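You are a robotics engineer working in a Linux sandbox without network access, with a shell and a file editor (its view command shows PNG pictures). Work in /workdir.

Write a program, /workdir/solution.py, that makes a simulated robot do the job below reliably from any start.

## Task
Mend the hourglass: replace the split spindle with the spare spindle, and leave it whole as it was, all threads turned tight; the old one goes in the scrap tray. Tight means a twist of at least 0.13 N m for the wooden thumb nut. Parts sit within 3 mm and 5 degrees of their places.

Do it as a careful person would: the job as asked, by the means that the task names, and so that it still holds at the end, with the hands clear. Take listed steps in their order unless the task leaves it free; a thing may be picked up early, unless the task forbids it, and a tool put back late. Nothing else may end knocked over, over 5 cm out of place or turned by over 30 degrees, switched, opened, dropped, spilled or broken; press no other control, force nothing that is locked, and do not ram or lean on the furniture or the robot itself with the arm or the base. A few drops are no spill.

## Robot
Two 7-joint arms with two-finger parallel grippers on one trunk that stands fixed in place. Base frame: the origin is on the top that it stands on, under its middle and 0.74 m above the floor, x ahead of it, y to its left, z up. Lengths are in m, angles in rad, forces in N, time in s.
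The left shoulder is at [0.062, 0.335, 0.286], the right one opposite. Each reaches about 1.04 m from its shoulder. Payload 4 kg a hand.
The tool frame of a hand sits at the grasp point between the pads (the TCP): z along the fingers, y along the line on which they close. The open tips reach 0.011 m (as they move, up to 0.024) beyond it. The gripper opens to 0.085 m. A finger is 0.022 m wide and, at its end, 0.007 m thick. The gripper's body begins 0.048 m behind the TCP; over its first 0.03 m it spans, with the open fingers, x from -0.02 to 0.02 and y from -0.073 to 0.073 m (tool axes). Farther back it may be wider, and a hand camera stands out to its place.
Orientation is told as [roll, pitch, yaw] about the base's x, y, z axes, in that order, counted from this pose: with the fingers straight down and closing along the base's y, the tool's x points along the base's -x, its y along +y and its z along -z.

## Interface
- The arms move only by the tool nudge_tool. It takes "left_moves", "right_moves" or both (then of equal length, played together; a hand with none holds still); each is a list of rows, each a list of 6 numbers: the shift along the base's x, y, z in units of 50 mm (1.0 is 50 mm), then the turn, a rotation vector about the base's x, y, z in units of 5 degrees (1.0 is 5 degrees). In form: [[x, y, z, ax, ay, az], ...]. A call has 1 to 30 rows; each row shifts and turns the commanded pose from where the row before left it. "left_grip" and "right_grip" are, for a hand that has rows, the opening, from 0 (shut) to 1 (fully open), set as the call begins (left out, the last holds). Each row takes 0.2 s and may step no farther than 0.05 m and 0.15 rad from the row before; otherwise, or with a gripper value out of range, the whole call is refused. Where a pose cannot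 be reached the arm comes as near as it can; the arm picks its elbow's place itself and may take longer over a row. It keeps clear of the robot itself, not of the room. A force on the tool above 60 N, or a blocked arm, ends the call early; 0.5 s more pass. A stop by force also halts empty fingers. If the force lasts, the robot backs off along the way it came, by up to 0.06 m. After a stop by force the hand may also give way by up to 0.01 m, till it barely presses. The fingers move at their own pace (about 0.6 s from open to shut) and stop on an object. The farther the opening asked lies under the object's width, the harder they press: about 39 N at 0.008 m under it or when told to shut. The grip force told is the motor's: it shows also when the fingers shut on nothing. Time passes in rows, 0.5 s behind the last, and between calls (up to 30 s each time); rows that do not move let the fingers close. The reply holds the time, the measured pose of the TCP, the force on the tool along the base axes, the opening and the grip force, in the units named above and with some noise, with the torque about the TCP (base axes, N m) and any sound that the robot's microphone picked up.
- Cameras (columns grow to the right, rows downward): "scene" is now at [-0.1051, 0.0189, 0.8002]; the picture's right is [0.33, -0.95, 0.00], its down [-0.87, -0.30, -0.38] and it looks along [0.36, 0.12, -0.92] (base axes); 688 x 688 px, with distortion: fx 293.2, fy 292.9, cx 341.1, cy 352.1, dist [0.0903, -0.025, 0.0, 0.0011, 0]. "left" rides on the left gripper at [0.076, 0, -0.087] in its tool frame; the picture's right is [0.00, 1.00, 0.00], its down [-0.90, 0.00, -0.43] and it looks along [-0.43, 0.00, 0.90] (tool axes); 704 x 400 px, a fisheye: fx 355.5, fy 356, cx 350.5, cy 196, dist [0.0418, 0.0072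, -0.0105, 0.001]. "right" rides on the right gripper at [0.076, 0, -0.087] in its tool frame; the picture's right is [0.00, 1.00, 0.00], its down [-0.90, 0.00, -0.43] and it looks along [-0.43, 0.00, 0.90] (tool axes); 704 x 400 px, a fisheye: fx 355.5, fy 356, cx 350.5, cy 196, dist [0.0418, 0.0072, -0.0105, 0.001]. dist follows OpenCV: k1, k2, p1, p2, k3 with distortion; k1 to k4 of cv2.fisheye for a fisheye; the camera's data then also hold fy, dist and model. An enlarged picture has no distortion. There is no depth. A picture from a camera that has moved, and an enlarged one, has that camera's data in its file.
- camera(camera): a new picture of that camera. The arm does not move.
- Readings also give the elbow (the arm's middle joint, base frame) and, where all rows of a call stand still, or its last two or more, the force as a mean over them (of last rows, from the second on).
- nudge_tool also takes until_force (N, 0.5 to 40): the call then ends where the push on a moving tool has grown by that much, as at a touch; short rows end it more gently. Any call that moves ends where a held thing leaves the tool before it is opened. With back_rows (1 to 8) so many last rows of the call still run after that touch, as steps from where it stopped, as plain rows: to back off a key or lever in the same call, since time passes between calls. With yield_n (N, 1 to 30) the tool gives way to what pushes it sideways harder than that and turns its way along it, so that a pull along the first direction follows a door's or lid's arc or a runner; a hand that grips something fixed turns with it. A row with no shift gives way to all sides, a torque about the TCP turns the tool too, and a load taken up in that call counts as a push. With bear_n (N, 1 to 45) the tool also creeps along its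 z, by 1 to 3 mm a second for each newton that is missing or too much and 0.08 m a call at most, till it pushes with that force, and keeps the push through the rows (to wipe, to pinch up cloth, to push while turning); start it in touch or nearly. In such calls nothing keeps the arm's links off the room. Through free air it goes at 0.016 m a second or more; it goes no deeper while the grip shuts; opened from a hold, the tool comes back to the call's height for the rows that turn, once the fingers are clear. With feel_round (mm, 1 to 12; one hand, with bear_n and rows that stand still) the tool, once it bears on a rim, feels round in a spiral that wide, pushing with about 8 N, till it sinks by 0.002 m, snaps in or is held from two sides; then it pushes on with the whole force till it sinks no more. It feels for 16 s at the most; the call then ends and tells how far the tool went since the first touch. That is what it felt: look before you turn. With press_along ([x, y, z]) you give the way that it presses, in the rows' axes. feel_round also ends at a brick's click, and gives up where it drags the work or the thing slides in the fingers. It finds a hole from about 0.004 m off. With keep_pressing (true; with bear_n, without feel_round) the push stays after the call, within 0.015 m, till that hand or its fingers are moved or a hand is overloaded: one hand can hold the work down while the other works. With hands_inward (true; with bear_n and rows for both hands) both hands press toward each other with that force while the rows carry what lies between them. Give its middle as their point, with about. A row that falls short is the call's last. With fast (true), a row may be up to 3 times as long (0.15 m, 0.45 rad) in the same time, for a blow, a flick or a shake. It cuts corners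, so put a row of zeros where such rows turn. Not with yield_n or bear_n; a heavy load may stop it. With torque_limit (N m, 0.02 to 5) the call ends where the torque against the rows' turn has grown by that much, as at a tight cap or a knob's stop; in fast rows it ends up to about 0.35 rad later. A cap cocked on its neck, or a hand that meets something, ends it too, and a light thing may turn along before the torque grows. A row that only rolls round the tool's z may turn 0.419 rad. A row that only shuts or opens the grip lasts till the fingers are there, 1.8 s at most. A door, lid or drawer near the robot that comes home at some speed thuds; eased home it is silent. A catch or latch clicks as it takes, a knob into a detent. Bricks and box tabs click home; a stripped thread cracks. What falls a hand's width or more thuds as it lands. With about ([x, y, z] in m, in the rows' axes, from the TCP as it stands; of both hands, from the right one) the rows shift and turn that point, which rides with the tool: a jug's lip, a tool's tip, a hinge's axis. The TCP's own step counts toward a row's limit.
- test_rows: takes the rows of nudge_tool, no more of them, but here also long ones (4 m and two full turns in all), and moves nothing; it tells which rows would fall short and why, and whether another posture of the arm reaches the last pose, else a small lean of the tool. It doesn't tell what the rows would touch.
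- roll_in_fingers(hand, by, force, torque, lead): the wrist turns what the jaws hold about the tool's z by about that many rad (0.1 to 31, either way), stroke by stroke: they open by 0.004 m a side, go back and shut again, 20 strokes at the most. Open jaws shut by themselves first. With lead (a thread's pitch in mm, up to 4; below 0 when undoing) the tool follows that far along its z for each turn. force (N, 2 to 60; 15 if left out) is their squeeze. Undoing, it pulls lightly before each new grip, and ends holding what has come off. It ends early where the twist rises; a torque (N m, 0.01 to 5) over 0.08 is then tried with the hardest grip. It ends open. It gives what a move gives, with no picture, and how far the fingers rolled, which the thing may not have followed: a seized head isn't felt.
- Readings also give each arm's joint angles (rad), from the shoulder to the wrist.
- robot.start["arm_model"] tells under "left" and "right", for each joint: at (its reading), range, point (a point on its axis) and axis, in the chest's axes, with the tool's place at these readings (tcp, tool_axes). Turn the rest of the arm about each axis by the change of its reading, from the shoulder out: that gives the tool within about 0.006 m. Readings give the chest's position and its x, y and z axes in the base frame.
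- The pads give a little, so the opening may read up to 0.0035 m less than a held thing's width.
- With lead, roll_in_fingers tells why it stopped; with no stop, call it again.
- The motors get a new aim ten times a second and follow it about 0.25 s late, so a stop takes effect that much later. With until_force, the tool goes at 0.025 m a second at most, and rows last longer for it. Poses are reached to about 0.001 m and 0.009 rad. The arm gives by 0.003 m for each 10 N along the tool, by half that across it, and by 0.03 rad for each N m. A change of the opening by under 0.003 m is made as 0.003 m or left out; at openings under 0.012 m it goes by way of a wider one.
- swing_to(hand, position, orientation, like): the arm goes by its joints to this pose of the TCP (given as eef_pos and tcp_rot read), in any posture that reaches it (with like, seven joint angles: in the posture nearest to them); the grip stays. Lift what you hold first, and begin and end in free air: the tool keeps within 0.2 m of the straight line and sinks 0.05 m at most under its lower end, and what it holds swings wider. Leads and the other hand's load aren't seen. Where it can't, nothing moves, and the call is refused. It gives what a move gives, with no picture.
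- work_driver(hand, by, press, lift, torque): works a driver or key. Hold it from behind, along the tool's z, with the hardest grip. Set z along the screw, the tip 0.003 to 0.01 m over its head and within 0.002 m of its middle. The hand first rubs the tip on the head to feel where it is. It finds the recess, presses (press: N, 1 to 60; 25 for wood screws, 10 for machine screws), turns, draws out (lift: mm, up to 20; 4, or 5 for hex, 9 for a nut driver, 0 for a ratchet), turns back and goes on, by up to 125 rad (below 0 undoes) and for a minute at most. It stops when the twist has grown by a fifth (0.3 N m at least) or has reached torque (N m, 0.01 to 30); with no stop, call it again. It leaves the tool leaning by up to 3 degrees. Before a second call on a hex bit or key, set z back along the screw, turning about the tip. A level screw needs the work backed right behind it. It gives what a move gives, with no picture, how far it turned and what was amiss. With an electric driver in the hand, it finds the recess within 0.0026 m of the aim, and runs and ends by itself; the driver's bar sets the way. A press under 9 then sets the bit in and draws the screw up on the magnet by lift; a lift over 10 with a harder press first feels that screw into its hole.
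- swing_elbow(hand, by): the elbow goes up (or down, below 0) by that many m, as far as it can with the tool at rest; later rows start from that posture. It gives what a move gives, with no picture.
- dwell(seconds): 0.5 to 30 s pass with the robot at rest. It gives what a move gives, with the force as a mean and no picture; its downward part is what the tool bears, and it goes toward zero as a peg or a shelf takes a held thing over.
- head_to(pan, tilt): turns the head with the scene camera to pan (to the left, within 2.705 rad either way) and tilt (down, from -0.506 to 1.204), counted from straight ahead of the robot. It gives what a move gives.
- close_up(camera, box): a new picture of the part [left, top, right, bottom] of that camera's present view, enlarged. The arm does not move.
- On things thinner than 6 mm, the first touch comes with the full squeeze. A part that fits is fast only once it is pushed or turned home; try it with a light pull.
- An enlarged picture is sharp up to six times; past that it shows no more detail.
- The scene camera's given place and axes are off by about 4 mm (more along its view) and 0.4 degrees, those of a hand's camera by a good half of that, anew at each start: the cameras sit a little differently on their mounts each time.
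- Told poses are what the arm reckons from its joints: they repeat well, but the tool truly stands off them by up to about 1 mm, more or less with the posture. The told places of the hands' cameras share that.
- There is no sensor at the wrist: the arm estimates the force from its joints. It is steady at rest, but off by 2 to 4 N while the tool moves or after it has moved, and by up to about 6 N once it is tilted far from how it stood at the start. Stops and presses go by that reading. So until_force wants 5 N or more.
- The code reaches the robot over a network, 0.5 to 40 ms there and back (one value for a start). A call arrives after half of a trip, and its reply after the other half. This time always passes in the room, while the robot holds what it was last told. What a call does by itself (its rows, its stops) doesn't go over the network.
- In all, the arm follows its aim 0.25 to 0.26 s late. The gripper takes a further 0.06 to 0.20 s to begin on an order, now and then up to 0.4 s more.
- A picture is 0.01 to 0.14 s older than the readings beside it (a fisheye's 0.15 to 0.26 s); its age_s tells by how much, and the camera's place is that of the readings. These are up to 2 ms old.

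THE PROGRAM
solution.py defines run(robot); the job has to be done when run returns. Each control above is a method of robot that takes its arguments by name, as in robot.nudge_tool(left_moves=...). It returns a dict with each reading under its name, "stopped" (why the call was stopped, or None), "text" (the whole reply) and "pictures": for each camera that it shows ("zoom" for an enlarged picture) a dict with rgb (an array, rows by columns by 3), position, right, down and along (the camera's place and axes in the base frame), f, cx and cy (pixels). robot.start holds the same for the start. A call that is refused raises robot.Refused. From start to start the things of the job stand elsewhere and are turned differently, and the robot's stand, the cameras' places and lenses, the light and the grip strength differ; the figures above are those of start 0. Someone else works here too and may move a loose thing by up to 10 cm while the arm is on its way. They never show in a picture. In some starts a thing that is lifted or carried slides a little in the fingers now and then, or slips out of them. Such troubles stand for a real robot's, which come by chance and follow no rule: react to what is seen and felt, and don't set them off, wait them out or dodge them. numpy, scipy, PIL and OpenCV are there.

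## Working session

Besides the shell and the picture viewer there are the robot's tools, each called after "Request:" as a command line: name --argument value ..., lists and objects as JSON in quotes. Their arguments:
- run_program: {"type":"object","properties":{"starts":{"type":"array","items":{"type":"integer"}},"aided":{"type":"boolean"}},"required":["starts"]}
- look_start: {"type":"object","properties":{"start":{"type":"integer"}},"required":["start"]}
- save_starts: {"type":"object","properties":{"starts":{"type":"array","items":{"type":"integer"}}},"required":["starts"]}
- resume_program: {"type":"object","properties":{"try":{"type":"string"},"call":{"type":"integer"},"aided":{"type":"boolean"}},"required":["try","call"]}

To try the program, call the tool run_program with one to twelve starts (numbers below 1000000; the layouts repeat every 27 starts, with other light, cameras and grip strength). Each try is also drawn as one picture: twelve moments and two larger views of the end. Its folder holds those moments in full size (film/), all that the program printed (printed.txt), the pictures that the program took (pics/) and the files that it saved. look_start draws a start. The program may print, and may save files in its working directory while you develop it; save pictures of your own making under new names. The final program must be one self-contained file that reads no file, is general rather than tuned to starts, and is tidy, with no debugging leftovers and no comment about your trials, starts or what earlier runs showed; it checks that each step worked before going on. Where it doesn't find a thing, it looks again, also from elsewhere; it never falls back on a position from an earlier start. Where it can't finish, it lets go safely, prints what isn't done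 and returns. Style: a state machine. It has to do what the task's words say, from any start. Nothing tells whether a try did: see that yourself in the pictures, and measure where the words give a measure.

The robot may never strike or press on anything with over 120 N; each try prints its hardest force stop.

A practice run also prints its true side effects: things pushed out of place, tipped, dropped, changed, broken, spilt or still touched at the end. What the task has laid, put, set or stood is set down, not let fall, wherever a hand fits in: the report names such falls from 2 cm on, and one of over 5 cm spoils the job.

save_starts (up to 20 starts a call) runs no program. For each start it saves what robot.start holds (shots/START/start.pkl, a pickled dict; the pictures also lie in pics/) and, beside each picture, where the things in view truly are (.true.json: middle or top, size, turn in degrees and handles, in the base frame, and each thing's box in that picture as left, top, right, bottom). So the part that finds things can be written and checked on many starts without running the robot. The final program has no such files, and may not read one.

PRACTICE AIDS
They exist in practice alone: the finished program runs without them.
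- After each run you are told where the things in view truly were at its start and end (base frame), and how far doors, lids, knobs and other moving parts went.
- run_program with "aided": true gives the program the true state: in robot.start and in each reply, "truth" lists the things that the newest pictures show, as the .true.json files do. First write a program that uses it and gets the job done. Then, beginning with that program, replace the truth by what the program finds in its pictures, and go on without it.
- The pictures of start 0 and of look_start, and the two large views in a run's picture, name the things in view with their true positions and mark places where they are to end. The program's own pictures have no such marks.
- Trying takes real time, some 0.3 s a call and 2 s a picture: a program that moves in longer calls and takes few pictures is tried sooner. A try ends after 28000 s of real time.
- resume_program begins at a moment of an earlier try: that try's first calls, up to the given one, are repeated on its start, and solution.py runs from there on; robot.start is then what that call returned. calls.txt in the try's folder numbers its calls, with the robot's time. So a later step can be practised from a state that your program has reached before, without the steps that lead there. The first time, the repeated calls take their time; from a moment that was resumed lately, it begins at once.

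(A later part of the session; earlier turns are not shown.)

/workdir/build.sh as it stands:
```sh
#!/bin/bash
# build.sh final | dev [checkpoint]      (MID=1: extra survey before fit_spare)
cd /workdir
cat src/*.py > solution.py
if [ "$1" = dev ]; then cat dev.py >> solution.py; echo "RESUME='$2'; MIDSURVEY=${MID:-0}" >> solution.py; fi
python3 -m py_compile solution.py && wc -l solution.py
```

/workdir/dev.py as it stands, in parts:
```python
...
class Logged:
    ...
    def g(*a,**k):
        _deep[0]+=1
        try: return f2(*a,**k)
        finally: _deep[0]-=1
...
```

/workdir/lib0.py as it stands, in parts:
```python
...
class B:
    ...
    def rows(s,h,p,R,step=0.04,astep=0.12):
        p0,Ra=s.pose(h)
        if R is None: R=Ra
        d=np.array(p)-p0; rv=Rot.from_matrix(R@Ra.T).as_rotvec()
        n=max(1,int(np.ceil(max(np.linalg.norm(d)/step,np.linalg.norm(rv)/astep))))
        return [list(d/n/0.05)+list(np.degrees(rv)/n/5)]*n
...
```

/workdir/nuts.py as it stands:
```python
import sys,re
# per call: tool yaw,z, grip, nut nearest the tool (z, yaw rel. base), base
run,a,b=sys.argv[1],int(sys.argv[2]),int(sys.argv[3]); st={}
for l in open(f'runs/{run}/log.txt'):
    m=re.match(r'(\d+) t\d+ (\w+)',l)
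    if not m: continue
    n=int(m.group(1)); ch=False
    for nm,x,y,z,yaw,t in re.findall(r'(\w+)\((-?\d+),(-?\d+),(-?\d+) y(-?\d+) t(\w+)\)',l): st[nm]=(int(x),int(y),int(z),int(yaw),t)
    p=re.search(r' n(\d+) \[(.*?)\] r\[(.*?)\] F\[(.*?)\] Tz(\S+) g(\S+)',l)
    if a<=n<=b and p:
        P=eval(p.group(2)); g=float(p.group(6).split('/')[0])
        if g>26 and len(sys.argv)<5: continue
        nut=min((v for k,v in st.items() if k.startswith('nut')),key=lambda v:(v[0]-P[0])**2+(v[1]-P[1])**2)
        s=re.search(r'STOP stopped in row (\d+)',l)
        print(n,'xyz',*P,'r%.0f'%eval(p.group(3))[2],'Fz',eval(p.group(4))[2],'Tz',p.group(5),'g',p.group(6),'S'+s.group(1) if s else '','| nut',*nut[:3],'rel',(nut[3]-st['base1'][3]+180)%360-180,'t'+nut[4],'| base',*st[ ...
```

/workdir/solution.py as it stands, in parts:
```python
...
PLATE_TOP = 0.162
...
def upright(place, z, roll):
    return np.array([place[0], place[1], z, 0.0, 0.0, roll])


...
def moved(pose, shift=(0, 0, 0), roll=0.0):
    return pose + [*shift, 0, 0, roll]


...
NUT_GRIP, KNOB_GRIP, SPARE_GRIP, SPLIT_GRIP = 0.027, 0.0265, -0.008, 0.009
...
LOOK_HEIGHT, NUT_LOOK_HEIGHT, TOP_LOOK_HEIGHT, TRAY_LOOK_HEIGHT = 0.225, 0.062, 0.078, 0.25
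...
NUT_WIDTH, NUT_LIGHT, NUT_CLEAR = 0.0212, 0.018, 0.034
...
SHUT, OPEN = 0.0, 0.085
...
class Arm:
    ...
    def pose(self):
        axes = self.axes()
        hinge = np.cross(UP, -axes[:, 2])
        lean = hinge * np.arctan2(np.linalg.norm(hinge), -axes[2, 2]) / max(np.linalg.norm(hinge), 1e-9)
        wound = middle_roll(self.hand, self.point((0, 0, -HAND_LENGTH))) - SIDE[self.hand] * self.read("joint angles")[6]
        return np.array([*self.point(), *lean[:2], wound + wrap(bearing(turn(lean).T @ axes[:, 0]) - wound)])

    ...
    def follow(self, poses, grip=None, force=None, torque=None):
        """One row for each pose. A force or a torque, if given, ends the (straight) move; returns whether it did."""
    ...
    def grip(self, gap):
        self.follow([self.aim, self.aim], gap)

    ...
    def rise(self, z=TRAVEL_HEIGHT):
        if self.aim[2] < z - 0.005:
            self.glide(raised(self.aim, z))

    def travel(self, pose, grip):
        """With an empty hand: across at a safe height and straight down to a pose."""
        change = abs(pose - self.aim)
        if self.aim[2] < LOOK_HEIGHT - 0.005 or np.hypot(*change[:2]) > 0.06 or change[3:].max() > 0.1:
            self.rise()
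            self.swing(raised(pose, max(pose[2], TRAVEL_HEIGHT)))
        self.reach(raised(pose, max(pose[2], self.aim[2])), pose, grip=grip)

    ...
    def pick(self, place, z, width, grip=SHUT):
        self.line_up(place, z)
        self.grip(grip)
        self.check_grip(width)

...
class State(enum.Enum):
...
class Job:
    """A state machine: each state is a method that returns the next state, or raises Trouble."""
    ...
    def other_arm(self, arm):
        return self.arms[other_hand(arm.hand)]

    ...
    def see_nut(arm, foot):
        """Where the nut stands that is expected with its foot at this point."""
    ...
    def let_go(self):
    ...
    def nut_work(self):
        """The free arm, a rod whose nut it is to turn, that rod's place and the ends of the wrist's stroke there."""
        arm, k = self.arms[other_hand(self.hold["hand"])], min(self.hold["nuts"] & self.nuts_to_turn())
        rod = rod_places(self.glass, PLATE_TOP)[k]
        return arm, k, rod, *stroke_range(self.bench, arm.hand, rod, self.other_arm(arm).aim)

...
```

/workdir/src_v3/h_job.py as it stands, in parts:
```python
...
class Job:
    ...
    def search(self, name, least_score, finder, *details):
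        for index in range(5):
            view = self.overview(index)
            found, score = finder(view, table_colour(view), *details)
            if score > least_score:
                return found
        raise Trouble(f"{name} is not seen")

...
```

View /workdir/runs/018_start87/film.png

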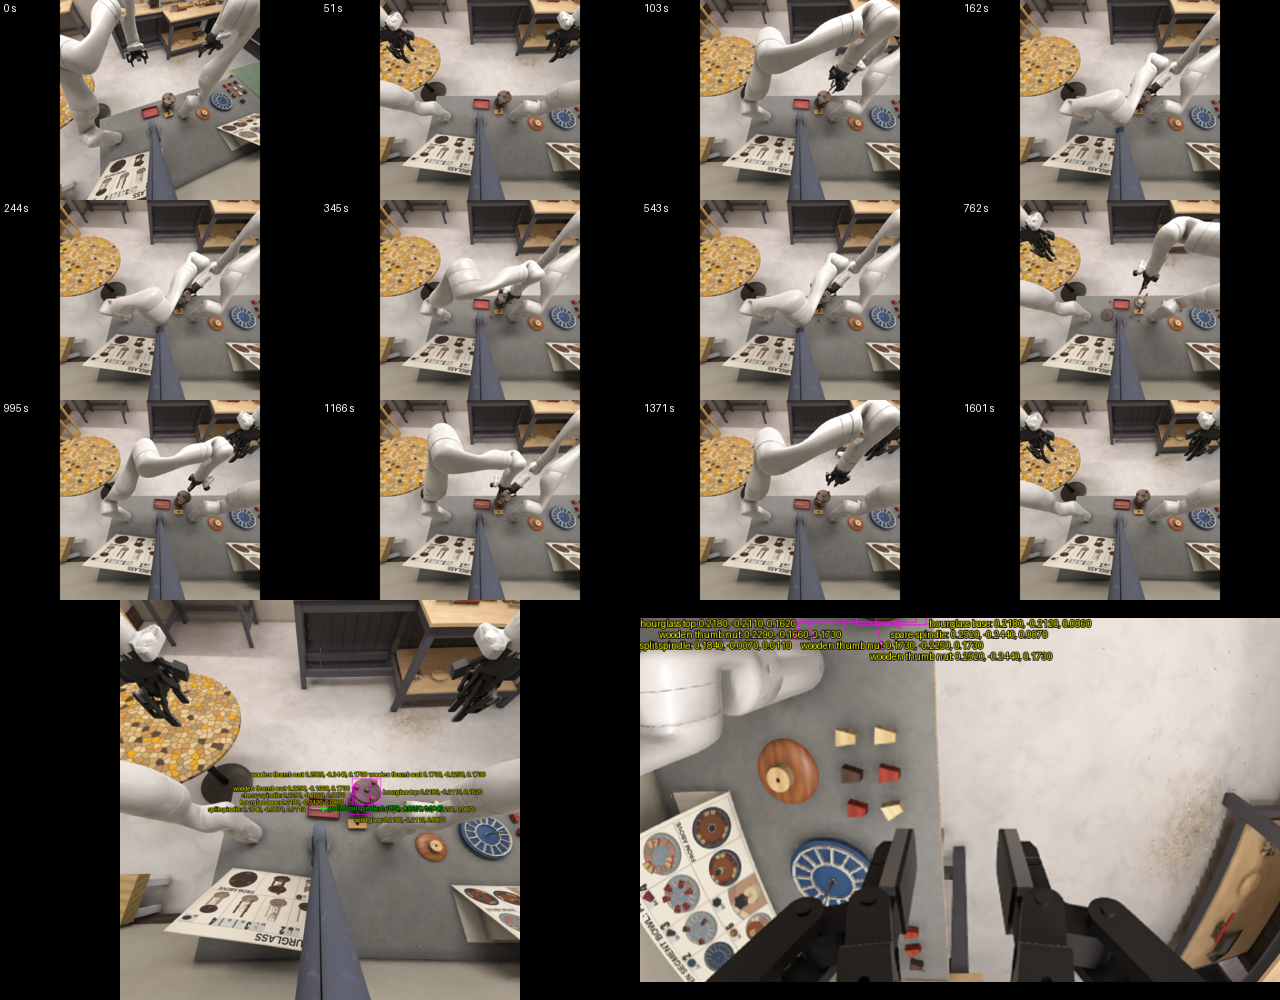

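```bash
cd /workdir; cat > tight.py <<'E'
import sys,re,glob
for run in sorted(glob.glob(f'runs/{sys.argv[1]}*')):
    st={}; rows=[]; state=''
    for l in open(run+'/log.txt'):
        if l.startswith('=='):
            if state=='screw_on' and rows:
                P=rows[-1][1]; key=min((k for k in st if k.startswith('nut')),key=lambda k:(st[k][0]-P[0])**2+(st[k][1]-P[1])**2)
                rel=lambda s:(s[key][3]-s['base1'][3])
                o=[]; r0=rel(rows[0][2]); 
                seen=False
                for n,P,s,l2 in rows:
                    if 'roll_' in l2: seen=True; o.append('R%d(%s %s)'%((r0-rel(s)+180)%360-180,re.search(r'rolled: ([\d.]+)',l2).group(1),'T' if 'rose to the torque' in l2 else l2[l2.find("'stopped"):][:50]))
                    elif 'torque_limit' in l2:
                        m=re.search(r'row (\d+)',l2); o.append('t%d(row%s g%s)'%((r0-rel(s)+180)%360-180,m and m.group(1),re.search(r' g[\d.]+/(\d+)',l2).group(1)))
                print(run[9:],key,*o,'end',(r0-rel(st)+180)%360-180,'z',st[key][2])
            state=l.split()[1]; rows=[]
        m=re.match(r'(\d+) t\d+ (\w+)',l)
        if not m: continue
        for nm,x,y,z,yaw,t in re.findall(r'(\w+)\((-?\d+),(-?\d+),(-?\d+) y(-?\d+) t(\w+)\)',l): st[nm]=(int(x),int(y),int(z),int(yaw),t)
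        p=re.search(r' n(\d+) \[(.*?)\]',l)
        if p: rows.append((int(m.group(1)),eval(p.group(2)),dict(st),l))
E
python3 tight.py 018
```

```text
start101 nut2 R16(2.548 T) t18(row7 g37) end 18 z 173
start101 nut3 R21(2.985 T) t24(row3 g36) end 24 z 173
start101 nut1 R21(2.548 T) t26(row13 g36) end 26 z 173
start102 nut1 R21(3.159 T) t21(row3 g43) end 21 z 173
start102 nut2 R27(2.566 T) t28(row2 g42) end 28 z 173
start102 nut3 R25(2.548 T) t27(row2 g43) end 27 z 173
start103 nut3 R18(2.548 T) t19(row9 g45) end 19 z 173
start103 nut2 R18(2.478 T) t17(row8 g45) end 17 z 173
start103 nut1 R28(3.037 T) t28(row3 g45) end 28 z 173
start104 nut3 R30(2.67 T) t30(row2 g38) end 30 z 173
start104 nut1 R22(2.548 T) t21(row2 g38) end 21 z 173
start104 nut2 R22(2.548 T) t23(row11 g38) end 23 z 173
start105 nut2 R10(2.827 T) t11(row3 g33) end 10 z 173
start105 nut3 R20(2.67 T) t22(row5 g32) end 22 z 173
start105 nut1 R31(3.857 T) t30(row3 g33) end 30 z 175
start107 nut3 R21(2.548 T) t23(row20 g37) end 23 z 173
start107 nut1 R22(2.566 T) t23(row9 g36) end 23 z 173
start107 nut2 R22(2.985 T) t24(row3 g37) end 24 z 173
start84 nut2 R11(2.705 T) t14(row3 g44) end 14 z 173
start84 nut3 R28(2.915 T) t29(row2 g45) end 28 z 173
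start84 nut1 R27(3.037 T) t27(row2 g45) end 27 z 173
start85 nut2 R18(2.129 T) t24(rowNone g35) R28(1.065 T) t28(row3 g35) end 28 z 173
start85 nut3 R19(2.985 T) t21(row3 g35) end 21 z 173
start85 nut1 R22(2.915 T) t21(row3 g35) end 21 z 173
start87 nut3 R17(2.985 T) t20(row3 g42) end 20 z 173
start87 nut1 R-21(2.461 
) t17(rowNone g42) R22(0.035 T) t25(row11 g42) end 24 z 173
start87 nut2 R23(2.967 T) t26(row3 g42) end 27 z 173
start93 nut1 R15(3.037 T) t16(row3 g35) end 16 z 173
start93 nut3 R28(4.503 
) t28(row3 g35) end 28 z 173
start93 nut2 R27(3.456 T) t26(row4 g34) end 27 z 173
start99 nut3 R-68(2.845 
) t-22(rowNone g38) R28(2.234 T) t29(row5 g38) end 28 z 173
start99 nut2 R22(2.548 T) t22(row6 g38) end 22 z 173
start99 nut1 R27(2.985 T) t27(row10 g38) end 28 z 173
```

```bash
cd /workdir; grep -h -o "sound[^]]*\]\|crack[^]]*\]\|heard[^]]*\]" runs/018*/log.txt | sort | uniq -c | head; cat > exp_torque.py <<'E'

def _rel(L,place):
    nut=min((t for t in L.truth if 'nut' in t['name']),key=lambda t:np.linalg.norm(np.array(t['centre'][:2])-place[:2]))
    base=[t for t in L.truth if t['name']=='hourglass base'][0]
    return (nut['yaw']-base['yaw']+180)%360-180
def _experiment(self):
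    arm,k,rod,low,high=self.nut_work(); helper=self.other_arm(arm); L=self.robot; mid=(low+high)/2
    arm.travel(upright(rod,LOOK_HEIGHT,mid),NUT_CLEAR)
    arm.pick(self.see_nut(arm,rod),PLATE_TOP+NUT_GRIP,NUT_WIDTH)
    out=open('torque.txt','w'); r0=_rel(L,rod)
    def note(tag):
        r=L.dwell(seconds=1.5); arm.reply=r
        print(tag,'%.1f'%np.degrees(arm.pose()[5]-mid),(_rel(L,rod)-r0+180)%360-180,r[arm.hand+'_wrist_torque'][2],r[helper.hand+'_wrist_torque'][2],*r[helper.hand+'_ft_force'][:2],r[arm.hand+'_gripper_force'],r[arm.hand+'_finger_gap'],file=out,flush=True)
    def sweep(tag,step,n):
        for i in range(n):
            arm.follow([moved(arm.aim,roll=step/2),moved(arm.aim,roll=step)]); note(tag)
    note('start')
    sweep('undo',0.05,12)
    sweep('hard',-0.05,26)
    arm.grip(NUT_CLEAR); note('open'); note('open')
    arm.grip(SHUT); note('shut')
    sweep('undo',0.05,18)
    arm.grip(NUT_CLEAR); arm.grip(NUT_LIGHT)
    sweep('light',-0.05,18)
    arm.grip(NUT_CLEAR); note('open'); note('open')
    arm.rise(); self.let_go()
    return State.DONE
Job.unscrew=_experiment
E
./build.sh dev; cat exp_torque.py >> solution.py
```

```text
1855 solution.py
```

Request:
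run_program --starts '[105,103]' --aided true

```text
start 105: the program ran to its end; ended at 385 s after 221 calls; force stops 0; side effects: none; picture: runs/019_start105/film.png
truly, at the start (base frame, m): hourglass base middle [0.137, -0.049, 0.086], turned -92.0 degrees; sand glass middle [0.137, -0.049, 0.087], turned -92.0 degrees; cherry spindle middle [0.16, -0.09, 0.087], turned -92.0 degrees; cherry spindle middle [0.162, -0.008, 0.087], turned -92.0 degrees; spare spindle middle [0.098, 0.14, 0.068], turned -90.0 degrees; hourglass top middle [0.137, -0.049, 0.162], turned -92.0 degrees; wooden thumb nut middle [0.16, -0.09, 0.173], turned -92.0 degrees; wooden thumb nut middle [0.162, -0.008, 0.173], turned -92.0 degrees; wooden thumb nut middle [0.09, -0.047, 0.173], turned -92.0 degrees; split spindle middle [0.09, -0.047, 0.087], turned -92.0 degrees; scrap tray top [0.108, -0.21, 0.004], turned 0.0 degrees; hourglass leaflet middle [0.446, -0.113, 0.133], turned -102.0 degrees
truly, at the end (base frame, m): hourglass base middle [0.137, -0.048, 0.086], turned -92.0 degrees; sand glass middle [0.137, -0.048, 0.087], turned -92.0 degrees; cherry spindle middle [0.159, -0.09, 0.087], turned -92.0 degrees; cherry spindle middle [0.162, -0.009, 0.087], turned -93.0 degrees; spare spindle middle [0.098, 0.14, 0.068], turned -90.0 degrees; hourglass top middle [0.137, -0.048, 0.162], turned -92.0 degrees; wooden thumb nut middle [0.159, -0.09, 0.173], turned -92.0 degrees; wooden thumb nut middle [0.162, -0.009, 0.173], turned -92.0 degrees; wooden thumb nut middle [0.09, -0.047, 0.173], turned -106.0 degrees; split spindle middle [0.09, -0.047, 0.087], turned -92.0 degrees; scrap tray top [0.108, -0.21, 0.004], turned 0.0 degrees
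end t385 w1087 n221

start 103: the program ran to its end; ended at 355 s after 219 calls; force stops 0; side effects: none; picture: runs/019_start103/film.png
truly, at the start (base frame, m): hourglass base middle [0.233, -0.032, 0.086], turned 99.0 degrees; sand glass middle [0.233, -0.032, 0.087], turned 99.0 degrees; cherry spindle middle [0.203, 0.004, 0.087], turned 99.0 degrees; cherry spindle middle [0.216, -0.076, 0.087], turned 99.0 degrees; spare spindle middle [0.152, -0.19, 0.068], turned 90.0 degrees; hourglass top middle [0.233, -0.032, 0.162], turned 99.0 degrees; wooden thumb nut middle [0.203, 0.004, 0.173], turned 99.0 degrees; wooden thumb nut middle [0.216, -0.076, 0.173], turned 99.0 degrees; wooden thumb nut middle [0.279, -0.024, 0.173], turned 99.0 degrees; split spindle middle [0.279, -0.024, 0.087], turned 99.0 degrees; scrap tray top [0.142, 0.16, 0.004], turned 180.0 degrees; scrap tray middle [0.142, 0.16, 0.015], turned 180.0 degrees
truly, at the end (base frame, m): hourglass base middle [0.231, -0.034, 0.086], turned 98.0 degrees; sand glass middle [0.231, -0.034, 0.087], turned 98.0 degrees; cherry spindle middle [0.202, 0.003, 0.087], turned 98.0 degrees; cherry spindle middle [0.213, -0.077, 0.087], turned 98.0 degrees; spare spindle middle [0.152, -0.19, 0.068], turned 90.0 degrees; hourglass top middle [0.231, -0.034, 0.162], turned 98.0 degrees; wooden thumb nut middle [0.202, 0.003, 0.173], turned 98.0 degrees; wooden thumb nut middle [0.213, -0.077, 0.173], turned 98.0 degrees; wooden thumb nut middle [0.277, -0.027, 0.173], turned 88.0 degrees; split spindle middle [0.277, -0.027, 0.087], turned 98.0 degrees; scrap tray top [0.142, 0.16, 0.004], turned 180.0 degrees; pale segment middle [0.257, -0.46, 0.011], turned 172.0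 degrees
end t355 w1059 n219
```

```bash
cd /workdir; paste runs/019_start105/torque.txt runs/019_start103/torque.txt | column -t
```

```text
bash: column: command not found
```

```bash
cd /workdir; paste -d'|' <(cut -d' ' -f1-8 runs/019_start105/torque.txt) <(cut -d' ' -f2-8 runs/019_start103/torque.txt)
```

```text
start 0.0 1.0 0.06 0.17 0.4 -0.1 32.7|-0.2 0.0 0.03 -0.23 -0.8 -0.5 45.1
undo 2.8 4.0 -0.01 0.13 0.6 -1.7 32.6|2.9 3.0 0.1 -0.16 -0.2 -0.3 44.7
undo 5.8 7.0 0.1 0.14 0.6 -1.2 32.4|5.7 6.0 0.17 -0.25 -0.9 -0.4 45.1
undo 8.5 10.0 -0.08 0.02 1.2 0.3 32.6|8.6 9.0 0.12 -0.29 -1.9 -0.3 44.8
undo 11.4 12.0 -0.05 0.05 1.0 0.0 32.9|11.4 12.0 0.09 -0.17 -1.9 -0.7 45.1
undo 14.2 15.0 -0.12 0.13 0.7 -0.5 32.2|14.2 15.0 0.09 -0.27 -2.7 -0.3 44.5
undo 17.2 18.0 -0.01 0.12 1.0 -1.6 32.9|17.1 18.0 0.08 -0.28 -2.6 -0.2 44.6
undo 19.8 21.0 -0.07 0.14 1.4 -1.7 32.8|19.9 21.0 0.05 -0.24 -2.3 0.0 44.5
undo 22.7 24.0 0.04 0.06 1.9 -0.9 32.4|22.7 24.0 0.05 -0.3 -1.9 0.7 44.1
undo 25.5 27.0 -0.04 0.07 1.9 -1.9 32.9|25.7 28.0 0.05 -0.33 -1.8 0.3 45.3
undo 28.3 30.0 -0.18 0.08 1.3 -0.8 33.2|28.5 31.0 0.0 -0.33 -2.3 0.3 44.6
undo 31.5 33.0 -0.06 0.01 1.5 -0.7 32.1|31.5 34.0 -0.01 -0.38 -2.0 1.2 44.6
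undo 34.1 36.0 0.0 0.07 2.0 -0.4 33.0|34.1 37.0 -0.04 -0.37 -1.9 1.2 45.0
hard 31.6 34.0 -0.09 0.11 1.4 -1.1 32.8|31.6 34.0 -0.01 -0.32 -2.7 0.9 45.2
hard 28.4 31.0 -0.12 0.05 1.6 -1.3 32.1|28.6 31.0 -0.04 -0.3 -3.3 0.5 45.1
hard 25.6 28.0 -0.14 0.07 1.7 -1.7 33.1|25.8 29.0 -0.04 -0.3 -3.0 0.7 45.0
hard 22.8 25.0 -0.22 0.08 1.4 -2.3 33.0|23.1 26.0 0.01 -0.28 -2.7 0.7 44.9
hard 20.0 23.0 -0.08 0.06 1.4 -0.8 33.1|20.1 23.0 0.08 -0.35 -3.1 0.8 44.5
hard 17.2 20.0 -0.09 0.04 1.5 -0.6 33.2|17.2 20.0 0.06 -0.22 -1.9 0.7 45.0
hard 14.3 17.0 -0.07 -0.01 1.8 -0.2 32.6|14.4 17.0 0.0 -0.29 -2.8 1.2 44.7
hard 11.4 15.0 0.0 0.06 0.6 -1.7 33.1|11.3 14.0 -0.05 -0.21 -3.1 0.6 44.6
hard 8.7 12.0 -0.04 0.05 2.4 -1.7 32.8|8.5 12.0 -0.05 -0.31 -3.3 1.4 44.6
hard 5.9 9.0 -0.05 0.05 2.3 -1.5 32.7|5.8 9.0 -0.04 -0.09 -2.4 2.2 44.6
hard 3.1 6.0 -0.03 0.0 2.2 -1.2 33.1|2.8 6.0 0.03 -0.15 -1.8 1.9 44.2
hard 0.1 4.0 0.07 0.07 1.9 -1.1 32.7|0.1 4.0 0.02 -0.16 -2.0 1.1 45.0
hard -2.9 1.0 -0.21 0.03 1.8 -1.1 32.6|-2.5 1.0 -0.07 0.0 -2.2 1.4 44.9
hard -5.7 -1.0 -0.16 0.0 1.9 -1.3 33.1|-5.8 -2.0 -0.14 -0.08 -2.3 0.7 44.6
hard -8.5 -3.0 -0.2 0.14 1.4 -1.5 33.2|-8.5 -4.0 -0.15 -0.16 -1.7 1.0 44.4
hard -11.4 -6.0 -0.13 -0.07 2.1 -1.1 33.2|-11.5 -7.0 0.1 -0.15 -1.8 1.1 44.6
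hard -14.4 -8.0 0.15 -0.1 3.1 -1.2 32.7|-14.0 -9.0 0.09 -0.14 -1.8 2.6 45.4
hard -16.8 -10.0 -0.07 0.08 1.5 -1.7 32.7|-17.0 -11.0 -0.04 -0.12 -2.8 1.4 44.1
hard -19.6 -13.0 0.1 0.06 3.1 -1.3 32.7|-19.8 -14.0 0.2 -0.14 -2.1 1.6 45.0
hard -22.6 -15.0 -0.08 0.07 2.4 -0.9 33.2|-22.6 -16.0 0.19 -0.16 -2.4 1.8 44.9
hard -25.5 -17.0 0.19 -0.05 4.2 -1.8 33.0|-25.3 -19.0 0.04 -0.04 -2.6 2.3 44.7
hard -28.5 -20.0 0.22 0.05 3.0 -2.5 32.6|-28.4 -21.0 0.15 -0.12 -2.1 1.9 44.6
hard -31.3 -22.0 0.15 -0.15 3.3 -2.0 32.0|-31.0 -24.0 0.35 -0.18 -1.8 2.8 44.6
hard -33.8 -23.0 0.08 -0.04 4.1 -0.9 32.5|-34.0 -26.0 0.3 -0.18 -2.7 1.8 45.1
hard -36.9 -24.0 0.03 -0.03 2.5 -2.0 32.7|-36.8 -28.0 0.37 -0.25 -2.3 3.3 44.9
hard -39.7 -24.0 0.13 -0.17 2.3 -3.3 32.4|-39.9 -30.0 0.35 -0.2 -2.5 3.4 45.1
open -40.2 -24.0 0.04 -0.02 0.7 -0.3 0.0|-39.9 -30.0 0.08 -0.14 -1.7 0.6 0.0
open -40.2 -24.0 0.04 -0.01 0.5 -0.7 0.0|-39.9 -30.0 0.08 -0.14 -1.5 0.6 0.1
shut -40.1 -24.0 -0.02 0.02 0.5 -1.3 33.1|-39.7 -30.0 0.21 -0.24 -1.5 1.0 44.9
undo -37.1 -24.0 0.05 0.08 0.5 -1.8 32.5|-37.0 -30.0 0.07 -0.18 -0.9 0.1 45.1
undo -34.1 -24.0 0.0 0.14 0.6 -2.4 33.1|-34.6 -30.0 -0.16 -0.11 -1.5 -0.3 44.7
undo -31.4 -24.0 -0.26 0.2 0.1 -1.0 33.0|-31.5 -28.0 -0.26 -0.07 -1.3 -0.1 45.2
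undo -29.0 -24.0 -0.07 0.24 0.1 -1.4 32.8|-29.1 -26.0 -0.31 -0.1 -1.1 -0.1 44.9
undo -26.0 -22.0 -0.31 0.2 0.9 -1.0 32.9|-25.8 -23.0 -0.13 -0.15 -0.8 -0.2 45.5
undo -23.2 -19.0 -0.31 0.33 0.1 -0.8 32.7|-23.1 -20.0 -0.29 -0.14 -1.5 -0.2 44.4
undo -20.4 -16.0 -0.11 0.23 0.9 -0.4 32.7|-20.2 -17.0 -0.11 -0.18 -0.8 -0.3 44.7
undo -17.3 -14.0 -0.17 0.2 0.8 0.6 32.7|-17.4 -14.0 -0.05 -0.16 -0.5 -0.2 44.9
undo -14.4 -11.0 -0.27 0.24 0.4 -0.5 32.6|-14.4 -11.0 -0.02 -0.17 -0.3 -0.2 45.1
undo -11.4 -8.0 -0.1 0.23 0.7 0.0 33.1|-11.5 -9.0 0.0 -0.21 -0.4 0.3 44.6
undo -8.9 -5.0 -0.19 0.11 0.9 -0.8 32.7|-8.5 -6.0 -0.12 -0.1 -0.4 -0.2 44.1
undo -5.7 -2.0 -0.2 0.17 0.8 -0.2 33.3|-5.9 -3.0 0.11 -0.14 -0.4 0.0 44.8
undo -2.8 1.0 -0.04 0.21 0.7 -0.4 32.6|-2.9 0.0 -0.05 -0.14 0.4 0.0 44.6
undo -0.0 4.0 0.1 0.12 1.1 -1.0 33.2|-0.0 3.0 0.01 -0.14 0.2 -0.3 44.3
undo 2.9 6.0 -0.08 0.13 1.1 -0.9 32.8|3.0 6.0 0.04 -0.23 0.1 0.1 44.9
undo 5.6 10.0 0.02 0.15 1.5 -1.4 33.3|5.5 9.0 0.02 -0.17 0.4 -0.4 44.5
undo 8.4 12.0 -0.14 0.17 1.5 -1.6 32.2|8.7 11.0 0.0 -0.17 0.2 0.2 45.2
undo 11.3 13.0 -0.23 0.15 1.5 -0.5 32.9|11.3 13.0 0.0 -0.11 0.5 0.0 44.5
light 8.4 11.0 0.11 0.07 1.8 -0.4 18.5|8.5 12.0 0.0 -0.17 -0.7 -0.1 16.6
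light 5.6 9.0 -0.13 0.04 1.9 -0.2 18.5|5.8 11.0 0.0 -0.19 -0.7 0.3 16.9
light 2.9 6.0 -0.09 0.1 1.6 0.2 18.3|3.0 8.0 -0.07 -0.18 -1.0 -0.2 16.3
light 0.0 4.0 0.03 0.01 2.1 -0.4 18.6|-0.1 5.0 -0.07 -0.2 -0.7 0.0 16.2
light -2.7 2.0 -0.15 0.02 2.1 -0.1 18.6|-2.9 3.0 -0.08 -0.17 -1.0 -0.1 17.2
light -5.7 -1.0 -0.13 0.1 1.7 -0.1 18.3|-5.4 1.0 -0.08 -0.15 -1.0 -0.1 16.8
light -8.3 -3.0 -0.09 -0.05 2.2 0.0 19.0|-8.7 -2.0 0.0 -0.15 -1.0 0.0 16.4
light -11.4 -5.0 -0.12 0.07 1.9 0.1 18.9|-11.1 -4.0 0.07 -0.14 -0.6 0.4 16.8
light -14.0 -7.0 0.06 0.04 1.8 -0.8 18.8|-14.2 -7.0 -0.05 -0.15 -0.8 0.4 16.9
light -16.9 -9.0 0.11 0.04 1.9 -0.7 18.6|-17.1 -9.0 -0.01 -0.03 -0.7 1.2 16.6
light -19.9 -11.0 0.15 0.02 1.8 -1.1 18.8|-19.7 -9.0 -0.04 -0.11 -1.0 1.1 17.6
light -22.6 -13.0 0.09 -0.09 2.3 -1.6 18.7|-22.7 -10.0 0.05 -0.13 0.0 0.5 18.2
light -25.5 -13.0 0.23 0.01 3.2 -1.3 19.5|-25.5 -10.0 -0.02 -0.05 -0.6 0.6 19.1
light -28.4 -13.0 -0.06 0.1 1.4 -0.4 19.5|-28.5 -10.0 0.03 -0.07 -0.5 0.4 19.6
light -31.3 -13.0 0.08 0.0 2.3 -0.6 20.0|-31.5 -10.0 -0.06 -0.12 -1.0 0.4 19.5
light -34.1 -14.0 0.02 0.05 1.8 -0.5 20.9|-34.2 -10.0 0.01 -0.1 -0.1 -0.3 20.0
light -36.9 -14.0 0.07 0.02 1.8 -1.0 21.0|-37.1 -10.0 -0.09 -0.1 -0.4 0.0 19.7
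light -39.7 -14.0 -0.11 0.07 1.6 -1.5 20.3|-40.1 -10.0 -0.08 -0.09 -0.8 -0.1 18.9
open -40.1 -14.0 -0.08 0.03 1.5 -0.6 0.0|-40.1 -10.0 -0.02 -0.14 -1.1 0.2 0.0
open -40.1 -14.0 -0.09 0.05 1.5 -0.4 0.0|-40.1 -10.0 -0.02 -0.09 -0.9 -0.1 0.0
```

```bash
cd /workdir; for s in 105 103 84; do echo "-- $s"; for n in $(grep ' roll_ ' runs/018_start$s/log.txt | cut -d' ' -f1); do python3 nuts.py 018_start$s $((n-1)) $((n+4)) all | cut -c1-150 | sed 's/\["\[.*//'; echo; done; done; tail -5 runs/018_start105/log.txt | cut -c1-200; grep -A3 fit_heights runs/018_start105/log.txt | cut -c1-200
```

```text
-- 105
429 xyz 88.3 -45.0 190.0 r-41 Fz 0.9 Tz 0.01 g 34.0/0  | nut 87 -45 173 rel -71 t0 | base 134 -49 24 t0 top 163 
430 xyz 87.1 -42.7 189.0 r-152 Fz -1.2 Tz 0.12 g 31.9/0  | nut 87 -43 173 rel 132 t0 | base 134 -49 23 t0 top 163 
431 xyz 87.1 -42.2 189.2 r-41 Fz 1.1 Tz 0.0 g 34.9/0  | nut 87 -44 173 rel 132 t0 | base 134 -49 23 t0 top 163 
432 xyz 86.9 -42.4 189.2 r-41 Fz 1.5 Tz -0.14 g 20.8/33  | nut 88 -43 173 rel 132 t0 | base 134 -49 23 t0 top 163 
433 xyz 86.5 -42.1 189.0 r-44 Fz 1.3 Tz -0.18 g 20.8/33 S3 | nut 87 -43 173 rel 131 t0 | base 134 -49 23 t0 top 163 
434 xyz 86.6 -41.8 189.2 r-44 Fz 1.3 Tz -0.12 g 33.6/0  | nut 87 -42 173 rel 132 t0 | base 134 -49 22 t0 top 163 

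459 xyz 151.4 -91.9 189.5 r40 Fz 0.9 Tz -0.16 g 33.6/0  | nut 152 -92 173 rel 157 t0 | base 134 -49 23 t0 top 163 
460 xyz 151.8 -91.8 189.0 r-72 Fz 1.0 Tz -0.07 g 31.9/0  | nut 152 -92 173 rel -5 t0 | base 134 -49 23 t0 top 162 
461 xyz 151.7 -91.8 188.9 r41 Fz -0.2 Tz -0.11 g 34.9/0  | nut 152 -92 173 rel -5 t0 | base 134 -49 23 t0 top 162 
462 xyz 151.8 -91.9 188.9 r41 Fz -0.2 Tz -0.07 g 21.2/32  | nut 152 -92 173 rel -5 t0 | base 134 -49 23 t0 top 163 
463 xyz 151.6 -91.8 188.9 r31 Fz 0.7 Tz -0.09 g 20.8/32 S5 | nut 151 -92 173 rel -7 t0 | base 134 -49 22 t0 top 162 
464 xyz 151.6 -91.7 188.8 r31 Fz 0.3 Tz -0.05 g 33.6/0  | nut 151 -92 173 rel -7 t0 | base 134 -49 22 t0 top 162 

522 xyz 149.8 -94.5 189.2 r41 Fz 0.1 Tz 0.01 g 34.0/0  | nut 150 -94 173 rel -167 t0 | base 132 -51 -98 t0 top 162 
523 xyz 143.5 -87.9 190.0 r-27 Fz 0.4 Tz -0.15 g 31.5/0  | nut 143 -89 175 rel 21 t2 | base 129 -46 -104 t2 top 164 
524 xyz 143.0 -87.8 188.7 r41 Fz 1.2 Tz 0.01 g 34.9/0  | nut 143 -89 175 rel 21 t2 | base 129 -45 -104 t2 top 164 
525 xyz 143.9 -87.9 188.6 r41 Fz 0.6 Tz -0.06 g 21.2/32  | nut 143 -89 175 rel 22 t2 | base 129 -45 -105 t2 top 164 
526 xyz 143.2 -87.7 188.7 r39 Fz 0.3 Tz -0.18 g 21.2/33 S3 | nut 142 -89 175 rel 22 t1 | base 129 -45 -106 t1 top 164 
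527 xyz 143.2 -87.7 188.7 r40 Fz 0.3 Tz -0.15 g 33.6/0  | nut 142 -89 175 rel 22 t1 | base 129 -45 -106 t1 top 164 

-- 103
415 xyz 278.9 -31.0 189.7 r-87 Fz 0.1 Tz 0.06 g 33.9/0  | nut 279 -31 173 rel -19 t0 | base 232 -35 95 t0 top 163 
416 xyz 277.4 -31.5 189.7 r176 Fz 0.0 Tz 0.12 g 31.3/0  | nut 278 -32 173 rel -175 t0 | base 232 -35 94 t0 top 163 
417 xyz 277.3 -31.7 188.8 r-87 Fz 1.3 Tz 0.02 g 33.9/0  | nut 278 -32 173 rel -175 t0 | base 232 -35 94 t0 top 163 
418 xyz 277.3 -31.9 189.2 r-87 Fz 0.8 Tz 0.02 g 21.2/45  | nut 277 -32 173 rel -175 t0 | base 231 -35 94 t0 top 163 
419 xyz 276.1 -32.8 189.0 r-104 Fz 1.0 Tz -0.01 g 20.9/45 S9 | nut 276 -35 173 rel -176 t0 | base 229 -36 91 t0 top 163 
420 xyz 276.1 -32.8 188.9 r-104 Fz 0.2 Tz 0.07 g 33.6/0  | nut 276 -35 173 rel -176 t0 | base 229 -36 91 t0 top 163 

443 xyz 204.8 -78.8 190.2 r-98 Fz 0.3 Tz -0.01 g 33.9/0  | nut 204 -77 173 rel 11 t0 | base 228 -37 90 t0 top 163 
444 xyz 205.2 -77.4 189.2 r164 Fz 0.6 Tz 0.07 g 31.9/0  | nut 205 -77 173 rel -151 t0 | base 228 -37 90 t0 top 162 
445 xyz 204.9 -77.4 189.2 r-98 Fz 1.6 Tz -0.12 g 35.1/0  | nut 205 -77 173 rel -151 t0 | base 228 -37 90 t0 top 162 
446 xyz 204.8 -77.4 189.1 r-98 Fz 2.0 Tz -0.05 g 21.2/44  | nut 205 -77 173 rel -151 t0 | base 228 -37 90 t0 top 162 
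447 xyz 204.7 -77.3 188.8 r-112 Fz 0.4 Tz -0.11 g 21.2/45 S8 | nut 204 -77 173 rel -150 t0 | base 228 -37 90 t0 top 162 
448 xyz 204.7 -77.1 188.7 r-111 Fz -0.3 Tz 0.06 g 33.6/0  | nut 204 -77 173 rel -150 t0 | base 228 -37 90 t0 top 162 

486 xyz 206.9 3.9 189.4 r38 Fz 0.9 Tz 0.09 g 33.9/0  | nut 207 6 173 rel -140 t0 | base 229 -36 88 t0 top 162 
487 xyz 207.5 5.9 189.4 r-99 Fz 0.4 Tz -0.07 g 31.6/0  | nut 208 8 173 rel 48 t0 | base 229 -35 86 t0 top 162 
488 xyz 207.6 6.3 189.3 r38 Fz -0.1 Tz 0.18 g 34.8/0  | nut 208 8 173 rel 48 t0 | base 229 -35 86 t0 top 162 
489 xyz 207.5 6.8 189.4 r38 Fz 0.0 Tz 0.27 g 21.2/44  | nut 208 8 173 rel 48 t0 | base 229 -35 86 t0 top 162 
490 xyz 207.6 7.1 189.3 r37 Fz -1.0 Tz 0.34 g 21.2/45 S3 | nut 208 8 173 rel 48 t0 | base 228 -34 85 t0 top 162 
491 xyz 207.6 7.1 189.2 r37 Fz -1.3 Tz 0.23 g 33.9/0  | nut 209 8 173 rel 48 t0 | base 228 -34 85 t0 top 162 

-- 84
413 xyz 134.9 -11.3 189.9 r49 Fz -0.9 Tz 0.14 g 33.6/0  | nut 135 -11 173 rel -97 t0 | base 182 -5 37 t0 top 163 
414 xyz 134.6 -9.9 189.5 r-67 Fz -0.8 Tz 0.07 g 32.0/0  | nut 134 -9 173 rel 108 t0 | base 181 -5 36 t0 top 163 
415 xyz 135.0 -9.7 189.5 r48 Fz -0.6 Tz 0.13 g 35.2/0  | nut 134 -9 173 rel 108 t0 | base 181 -5 35 t0 top 163 
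416 xyz 134.3 -9.4 189.1 r49 Fz -0.6 Tz 0.04 g 21.1/45  | nut 134 -9 173 rel 108 t0 | base 181 -5 35 t0 top 163 
417 xyz 134.2 -9.0 188.9 r46 Fz 0.1 Tz 0.05 g 21.1/44 S3 | nut 134 -9 173 rel 105 t0 | base 181 -5 35 t0 top 163 
418 xyz 134.3 -9.0 188.9 r46 Fz 0.0 Tz 0.1 g 33.6/0  | nut 134 -9 173 rel 105 t0 | base 181 -5 35 t0 top 163 

441 xyz 208.5 -42.7 189.2 r34 Fz -0.4 Tz 0.01 g 33.9/0  | nut 208 -43 173 rel -164 t0 | base 181 -4 35 t0 top 163 
442 xyz 208.0 -43.4 188.3 r-36 Fz -0.4 Tz 0.04 g 31.7/0  | nut 206 -43 173 rel 21 t0 | base 180 -4 34 t0 top 162 
443 xyz 207.4 -43.7 189.4 r34 Fz -0.6 Tz 0.13 g 34.9/0  | nut 206 -43 173 rel 21 t0 | base 180 -4 34 t0 top 162 
444 xyz 207.1 -43.0 189.5 r35 Fz -0.2 Tz 0.4 g 21.1/45  | nut 207 -43 173 rel 21 t0 | base 181 -4 34 t0 top 163 
445 xyz 207.4 -42.8 189.5 r34 Fz 0.0 Tz 0.06 g 21.1/45 S2 | nut 207 -43 173 rel 20 t0 | base 181 -4 34 t0 top 163 
446 xyz 207.3 -42.8 189.5 r34 Fz 0.1 Tz 0.13 g 33.6/0  | nut 207 -43 173 rel 20 t0 | base 181 -4 34 t0 top 162 

517 xyz 141.3 -21.4 190.2 r47 Fz -1.0 Tz 0.19 g 33.9/0  | nut 141 -21 173 rel -144 t0 | base 185 -3 173 t0 top 162 
518 xyz 141.6 -21.7 189.1 r-84 Fz 0.0 Tz 0.0 g 31.7/0  | nut 141 -21 173 rel 50 t0 | base 185 -3 173 t0 top 162 
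519 xyz 141.2 -21.5 189.3 r47 Fz 0.0 Tz 0.02 g 34.9/0  | nut 141 -21 173 rel 50 t0 | base 185 -3 173 t0 top 162 
520 xyz 141.2 -21.5 189.3 r47 Fz 0.1 Tz 0.07 g 21.1/45  | nut 141 -21 173 rel 50 t0 | base 185 -3 173 t0 top 162 
521 xyz 141.2 -21.3 189.2 r46 Fz -0.4 Tz -0.06 g 21.1/45 S2 | nut 141 -21 173 rel 50 t0 | base 185 -3 173 t0 top 162 
522 xyz 141.2 -21.4 189.1 r46 Fz -0.5 Tz 0.1 g 33.9/0  | nut 141 -21 173 rel 50 t0 | base 185 -3 173 t0 top 162 

    ~ match_outlines [0.9  0.88 0.96] 
  > see_hourglass  [125.3, -47.7, 1016.1]
    ~ fit_heights [0.92 0.81 0.9 ] [-0.1, 0.1, 0.2]
570 t1596 nudge l n6 [124.9, -46.7, 349.9] r[0.2, 0.0, 104.2] F[0.6, 0.0, 1.6] Tz-0.07 g84.8/0 J3 -0.0   | 
571 t1602 swing l n0 [330.5, 400.4, 450.3] r[0.0, 0.0, 91.5] F[-0.2, -0.2, 2.0] Tz0.02 g84.8/0 J3 0.0   | 
    ~ fit_heights [0.92 0.81 0.9 ] [-0.1, 0.1, 0.2]
570 t1596 nudge l n6 [124.9, -46.7, 349.9] r[0.2, 0.0, 104.2] F[0.6, 0.0, 1.6] Tz-0.07 g84.8/0 J3 -0.0   | 
571 t1602 swing l n0 [330.5, 400.4, 450.3] r[0.0, 0.0, 91.5] F[-0.2, -0.2, 2.0] Tz0.02 g84.8/0 J3 0.0   | 
```

```bash
cd /workdir; cat > rolls.py <<'E'
import sys,re,glob
for run in sorted(glob.glob(f'runs/{sys.argv[1]}*')):
    last=None
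    if not glob.glob(run+'/log.txt'): continue
    for l in open(run+'/log.txt'):
        p=re.match(r'(\d+) t(\d+) (\w+) (\w) n(\d+) \[(.*?)\] r\[(.*?)\]',l)
        if not p: continue
        cur=(int(p.group(2)),eval(p.group(6)),eval(p.group(7))[2])
        if p.group(3)=='roll_':
            print(run[5:],p.group(1),'dt',cur[0]-last[0],'droll %d'%(-((last[2]-cur[2])%360)),'dxy %.1f %.1f'%(cur[1][0]-last[1][0],cur[1][1]-last[1][1]),l[l.find("['fing"):].split(']')[0].replace('the twist at the wrist','')[:120])
        last=cur
E
python3 rolls.py 01; grep roll_in runs/018_start93/calls.txt | cut -c1-200
```

```text
014_start20 384 dt 14 droll -39 dxy -0.6 -0.8 ['fingers rolled: 0.663', 'strokes: 2', 'stopped:  rose to the torque asked for'
017_start57 403 dt 25 droll -55 dxy 0.4 1.8 

017_start57 405 dt 13 droll -25 dxy 0.1 -0.1 

017_start57 490 dt 29 droll -133 dxy -0.7 0.1 

017_start57 492 dt 22 droll -261 dxy -1.2 3.5 

017_start57 494 dt 13 droll -31 dxy -0.5 -0.3 

017_start57 496 dt 22 droll -267 dxy -3.6 5.7 

017_start57 498 dt 11 droll -2 dxy 0.7 -0.7 

017_start57 500 dt 13 droll -2 dxy 0.7 1.6 

017_start76 343 dt 24 droll -97 dxy 1.3 0.4 ['fingers rolled: 2.548', 'strokes: 4', 'stopped:  rose to the torque asked for'
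017_start76 345 dt 30 droll -152 dxy 0.9 7.1 ['fingers rolled: 3.438', 'strokes: 3', 'stopped: the grip shut on nothing'
017_start76 347 dt 2 droll 0 dxy 0.0 0.0 ['fingers rolled: 0.0', 'strokes: 0', 'stopped: the jaws are shut, and hold nothing'
017_start76 349 dt 2 droll 0 dxy 0.0 0.0 ['fingers rolled: 0.0', 'strokes: 0', 'stopped: the jaws are shut, and hold nothing'
017_start76 351 dt 2 droll 0 dxy 0.0 0.0 ['fingers rolled: 0.0', 'strokes: 0', 'stopped: the jaws are shut, and hold nothing'
017_start76 353 dt 2 droll 0 dxy -0.1 0.0 ['fingers rolled: 0.0', 'strokes: 0', 'stopped: the jaws are shut, and hold nothing'
017_start76 355 dt 2 droll 0 dxy 0.0 0.0 ['fingers rolled: 0.0', 'strokes: 0', 'stopped: the jaws are shut, and hold nothing'
017_start76 357 dt 3 droll 0 dxy 0.0 0.0 ['fingers rolled: 0.0', 'strokes: 0', 'stopped: the jaws are shut, and hold nothing'
017_start76 359 dt 3 droll 0 dxy 0.0 0.0 ['fingers rolled: 0.0', 'strokes: 0', 'stopped: the jaws are shut, and hold nothing'
017_start76 361 dt 3 droll 0 dxy 0.0 0.0 ['fingers rolled: 0.0', 'strokes: 0', 'stopped: the jaws are shut, and hold nothing'
017_start76 363 dt 2 droll 0 dxy -0.1 0.0 ['fingers rolled: 0.0', 'strokes: 0', 'stopped: the jaws are shut, and hold nothing'
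017_start76 423 dt 11 droll -12 dxy 1.3 -0.4 ['fingers rolled: 0.192', 'strokes: 2', 'stopped:  rose to the torque asked for'
017_start76 425 dt 12 droll -15 dxy 0.5 -0.1 ['fingers rolled: 0.192', 'strokes: 2', 'stopped:  rose to the torque asked for'
017_start79 366 dt 26 droll -71 dxy -0.6 2.4 

017_start79 368 dt 11 droll -3 dxy -0.3 0.7 

017_start79 410 dt 18 droll -132 dxy -0.8 -0.6 

017_start79 412 dt 12 droll -26 dxy 0.4 -0.1 

017_start79 470 dt 17 droll -118 dxy 0.6 1.1 

017_start79 472 dt 11 droll -14 dxy 0.2 -0.1 

018_start101 400 dt 17 droll -97 dxy -0.2 1.7 ['fingers rolled: 2.548', 'strokes: 3', 'stopped:  rose to the torque asked for'
018_start101 428 dt 17 droll -114 dxy 0.6 0.3 ['fingers rolled: 2.985', 'strokes: 3', 'stopped:  rose to the torque asked for'
018_start101 471 dt 17 droll -98 dxy -0.1 -0.1 ['fingers rolled: 2.548', 'strokes: 3', 'stopped:  rose to the torque asked for'
018_start102 418 dt 19 droll -146 dxy 0.9 1.5 ['fingers rolled: 3.159', 'strokes: 3', 'stopped:  rose to the torque asked for'
018_start102 448 dt 25 droll -101 dxy 0.8 0.4 ['fingers rolled: 2.566', 'strokes: 4', 'stopped:  rose to the torque asked for'
018_start102 523 dt 17 droll -111 dxy -1.5 0.0 ['fingers rolled: 2.548', 'strokes: 3', 'stopped:  rose to the torque asked for'
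018_start103 416 dt 17 droll -97 dxy -1.5 -0.5 ['fingers rolled: 2.548', 'strokes: 3', 'stopped:  rose to the torque asked for'
018_start103 444 dt 23 droll -98 dxy 0.4 1.4 ['fingers rolled: 2.478', 'strokes: 3', 'stopped:  rose to the torque asked for'
018_start103 487 dt 19 droll -137 dxy 0.6 2.0 ['fingers rolled: 3.037', 'strokes: 3', 'stopped:  rose to the torque asked for'
018_start104 403 dt 26 droll -105 dxy 4.6 -0.8 ['fingers rolled: 2.67', 'strokes: 4', 'stopped:  rose to the torque asked for'
018_start104 434 dt 16 droll -102 dxy 0.2 0.0 ['fingers rolled: 2.548', 'strokes: 3', 'stopped:  rose to the torque asked for'
018_start104 495 dt 16 droll -102 dxy 0.7 0.4 ['fingers rolled: 2.548', 'strokes: 3', 'stopped:  rose to the torque asked for'
018_start105 430 dt 17 droll -111 dxy -1.2 2.3 ['fingers rolled: 2.827', 'strokes: 3', 'stopped:  rose to the torque asked for'
018_start105 460 dt 17 droll -112 dxy 0.4 0.1 ['fingers rolled: 2.67', 'strokes: 3', 'stopped:  rose to the torque asked for'
018_start105 523 dt 46 droll -68 dxy -6.3 6.6 ['fingers rolled: 3.857', 'strokes: 7', 'stopped:  rose to the torque asked for'
018_start107 406 dt 26 droll -107 dxy 3.3 0.0 ['fingers rolled: 2.548', 'strokes: 4', 'stopped:  rose to the torque asked for'
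018_start107 434 dt 24 droll -96 dxy -0.6 -0.1 ['fingers rolled: 2.566', 'strokes: 4', 'stopped:  rose to the torque asked for'
018_start107 496 dt 17 droll -119 dxy 0.1 0.0 ['fingers rolled: 2.985', 'strokes: 3', 'stopped:  rose to the torque asked for'
018_start84 414 dt 18 droll -115 dxy -0.3 1.4 ['fingers rolled: 2.705', 'strokes: 3', 'stopped:  rose to the torque asked for'
018_start84 442 dt 26 droll -70 dxy -0.5 -0.7 ['fingers rolled: 2.915', 'strokes: 4', 'stopped:  rose to the torque asked for'
018_start84 518 dt 18 droll -131 dxy 0.3 -0.3 ['fingers rolled: 3.037', 'strokes: 3', 'stopped:  rose to the torque asked for'
018_start85 421 dt 26 droll -90 dxy 0.9 1.4 ['fingers rolled: 2.129', 'strokes: 4', 'stopped:  rose to the torque asked for'
018_start85 426 dt 14 droll -67 dxy 0.2 2.1 ['fingers rolled: 1.065', 'strokes: 3', 'stopped:  rose to the torque asked for'
018_start85 454 dt 17 droll -117 dxy -0.7 1.2 ['fingers rolled: 2.985', 'strokes: 3', 'stopped:  rose to the torque asked for'
018_start85 517 dt 19 droll -131 dxy 1.0 -0.9 ['fingers rolled: 2.915', 'strokes: 3', 'stopped:  rose to the torque asked for'
018_start87 424 dt 17 droll -116 dxy 3.0 0.4 ['fingers rolled: 2.985', 'strokes: 3', 'stopped:  rose to the torque asked for'
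018_start87 468 dt 8 droll -141 dxy -0.4 2.2 ['fingers rolled: 2.461', 'strokes: 2'
018_start87 473 dt 11 droll -14 dxy 0.8 0.4 ['fingers rolled: 0.035', 'strokes: 2', 'stopped:  rose to the torque asked for'
018_start87 532 dt 16 droll -118 dxy 1.2 -0.5 ['fingers rolled: 2.967', 'strokes: 3', 'stopped:  rose to the torque asked for'
018_start93 384 dt 19 droll -133 dxy -0.2 0.3 ['fingers rolled: 3.037', 'strokes: 3', 'stopped:  rose to the torque asked for'
018_start93 413 dt 39 droll -216 dxy -7.6 6.1 ['fingers rolled: 4.503', 'strokes: 6'
018_start93 456 dt 19 droll -157 dxy 1.8 -1.8 ['fingers rolled: 3.456', 'strokes: 3', 'stopped:  rose to the torque asked for'
018_start99 451 dt 9 droll -162 dxy 0.5 -0.1 ['fingers rolled: 2.845', 'strokes: 2'
018_start99 456 dt 19 droll -85 dxy 2.1 4.2 ['fingers rolled: 2.234', 'strokes: 3', 'stopped:  rose to the torque asked for'
018_start99 484 dt 17 droll -92 dxy 0.2 -0.4 ['fingers rolled: 2.548', 'strokes: 3', 'stopped:  rose to the torque asked for'
018_start99 544 dt 26 droll -124 dxy 3.1 -1.7 ['fingers rolled: 2.985', 'strokes: 4', 'stopped:  rose to the torque asked for'
384 1119.5 s roll_in_fingers
413 1271.2 s roll_in_fingers
456 1453.8 s roll_in_fingers
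```

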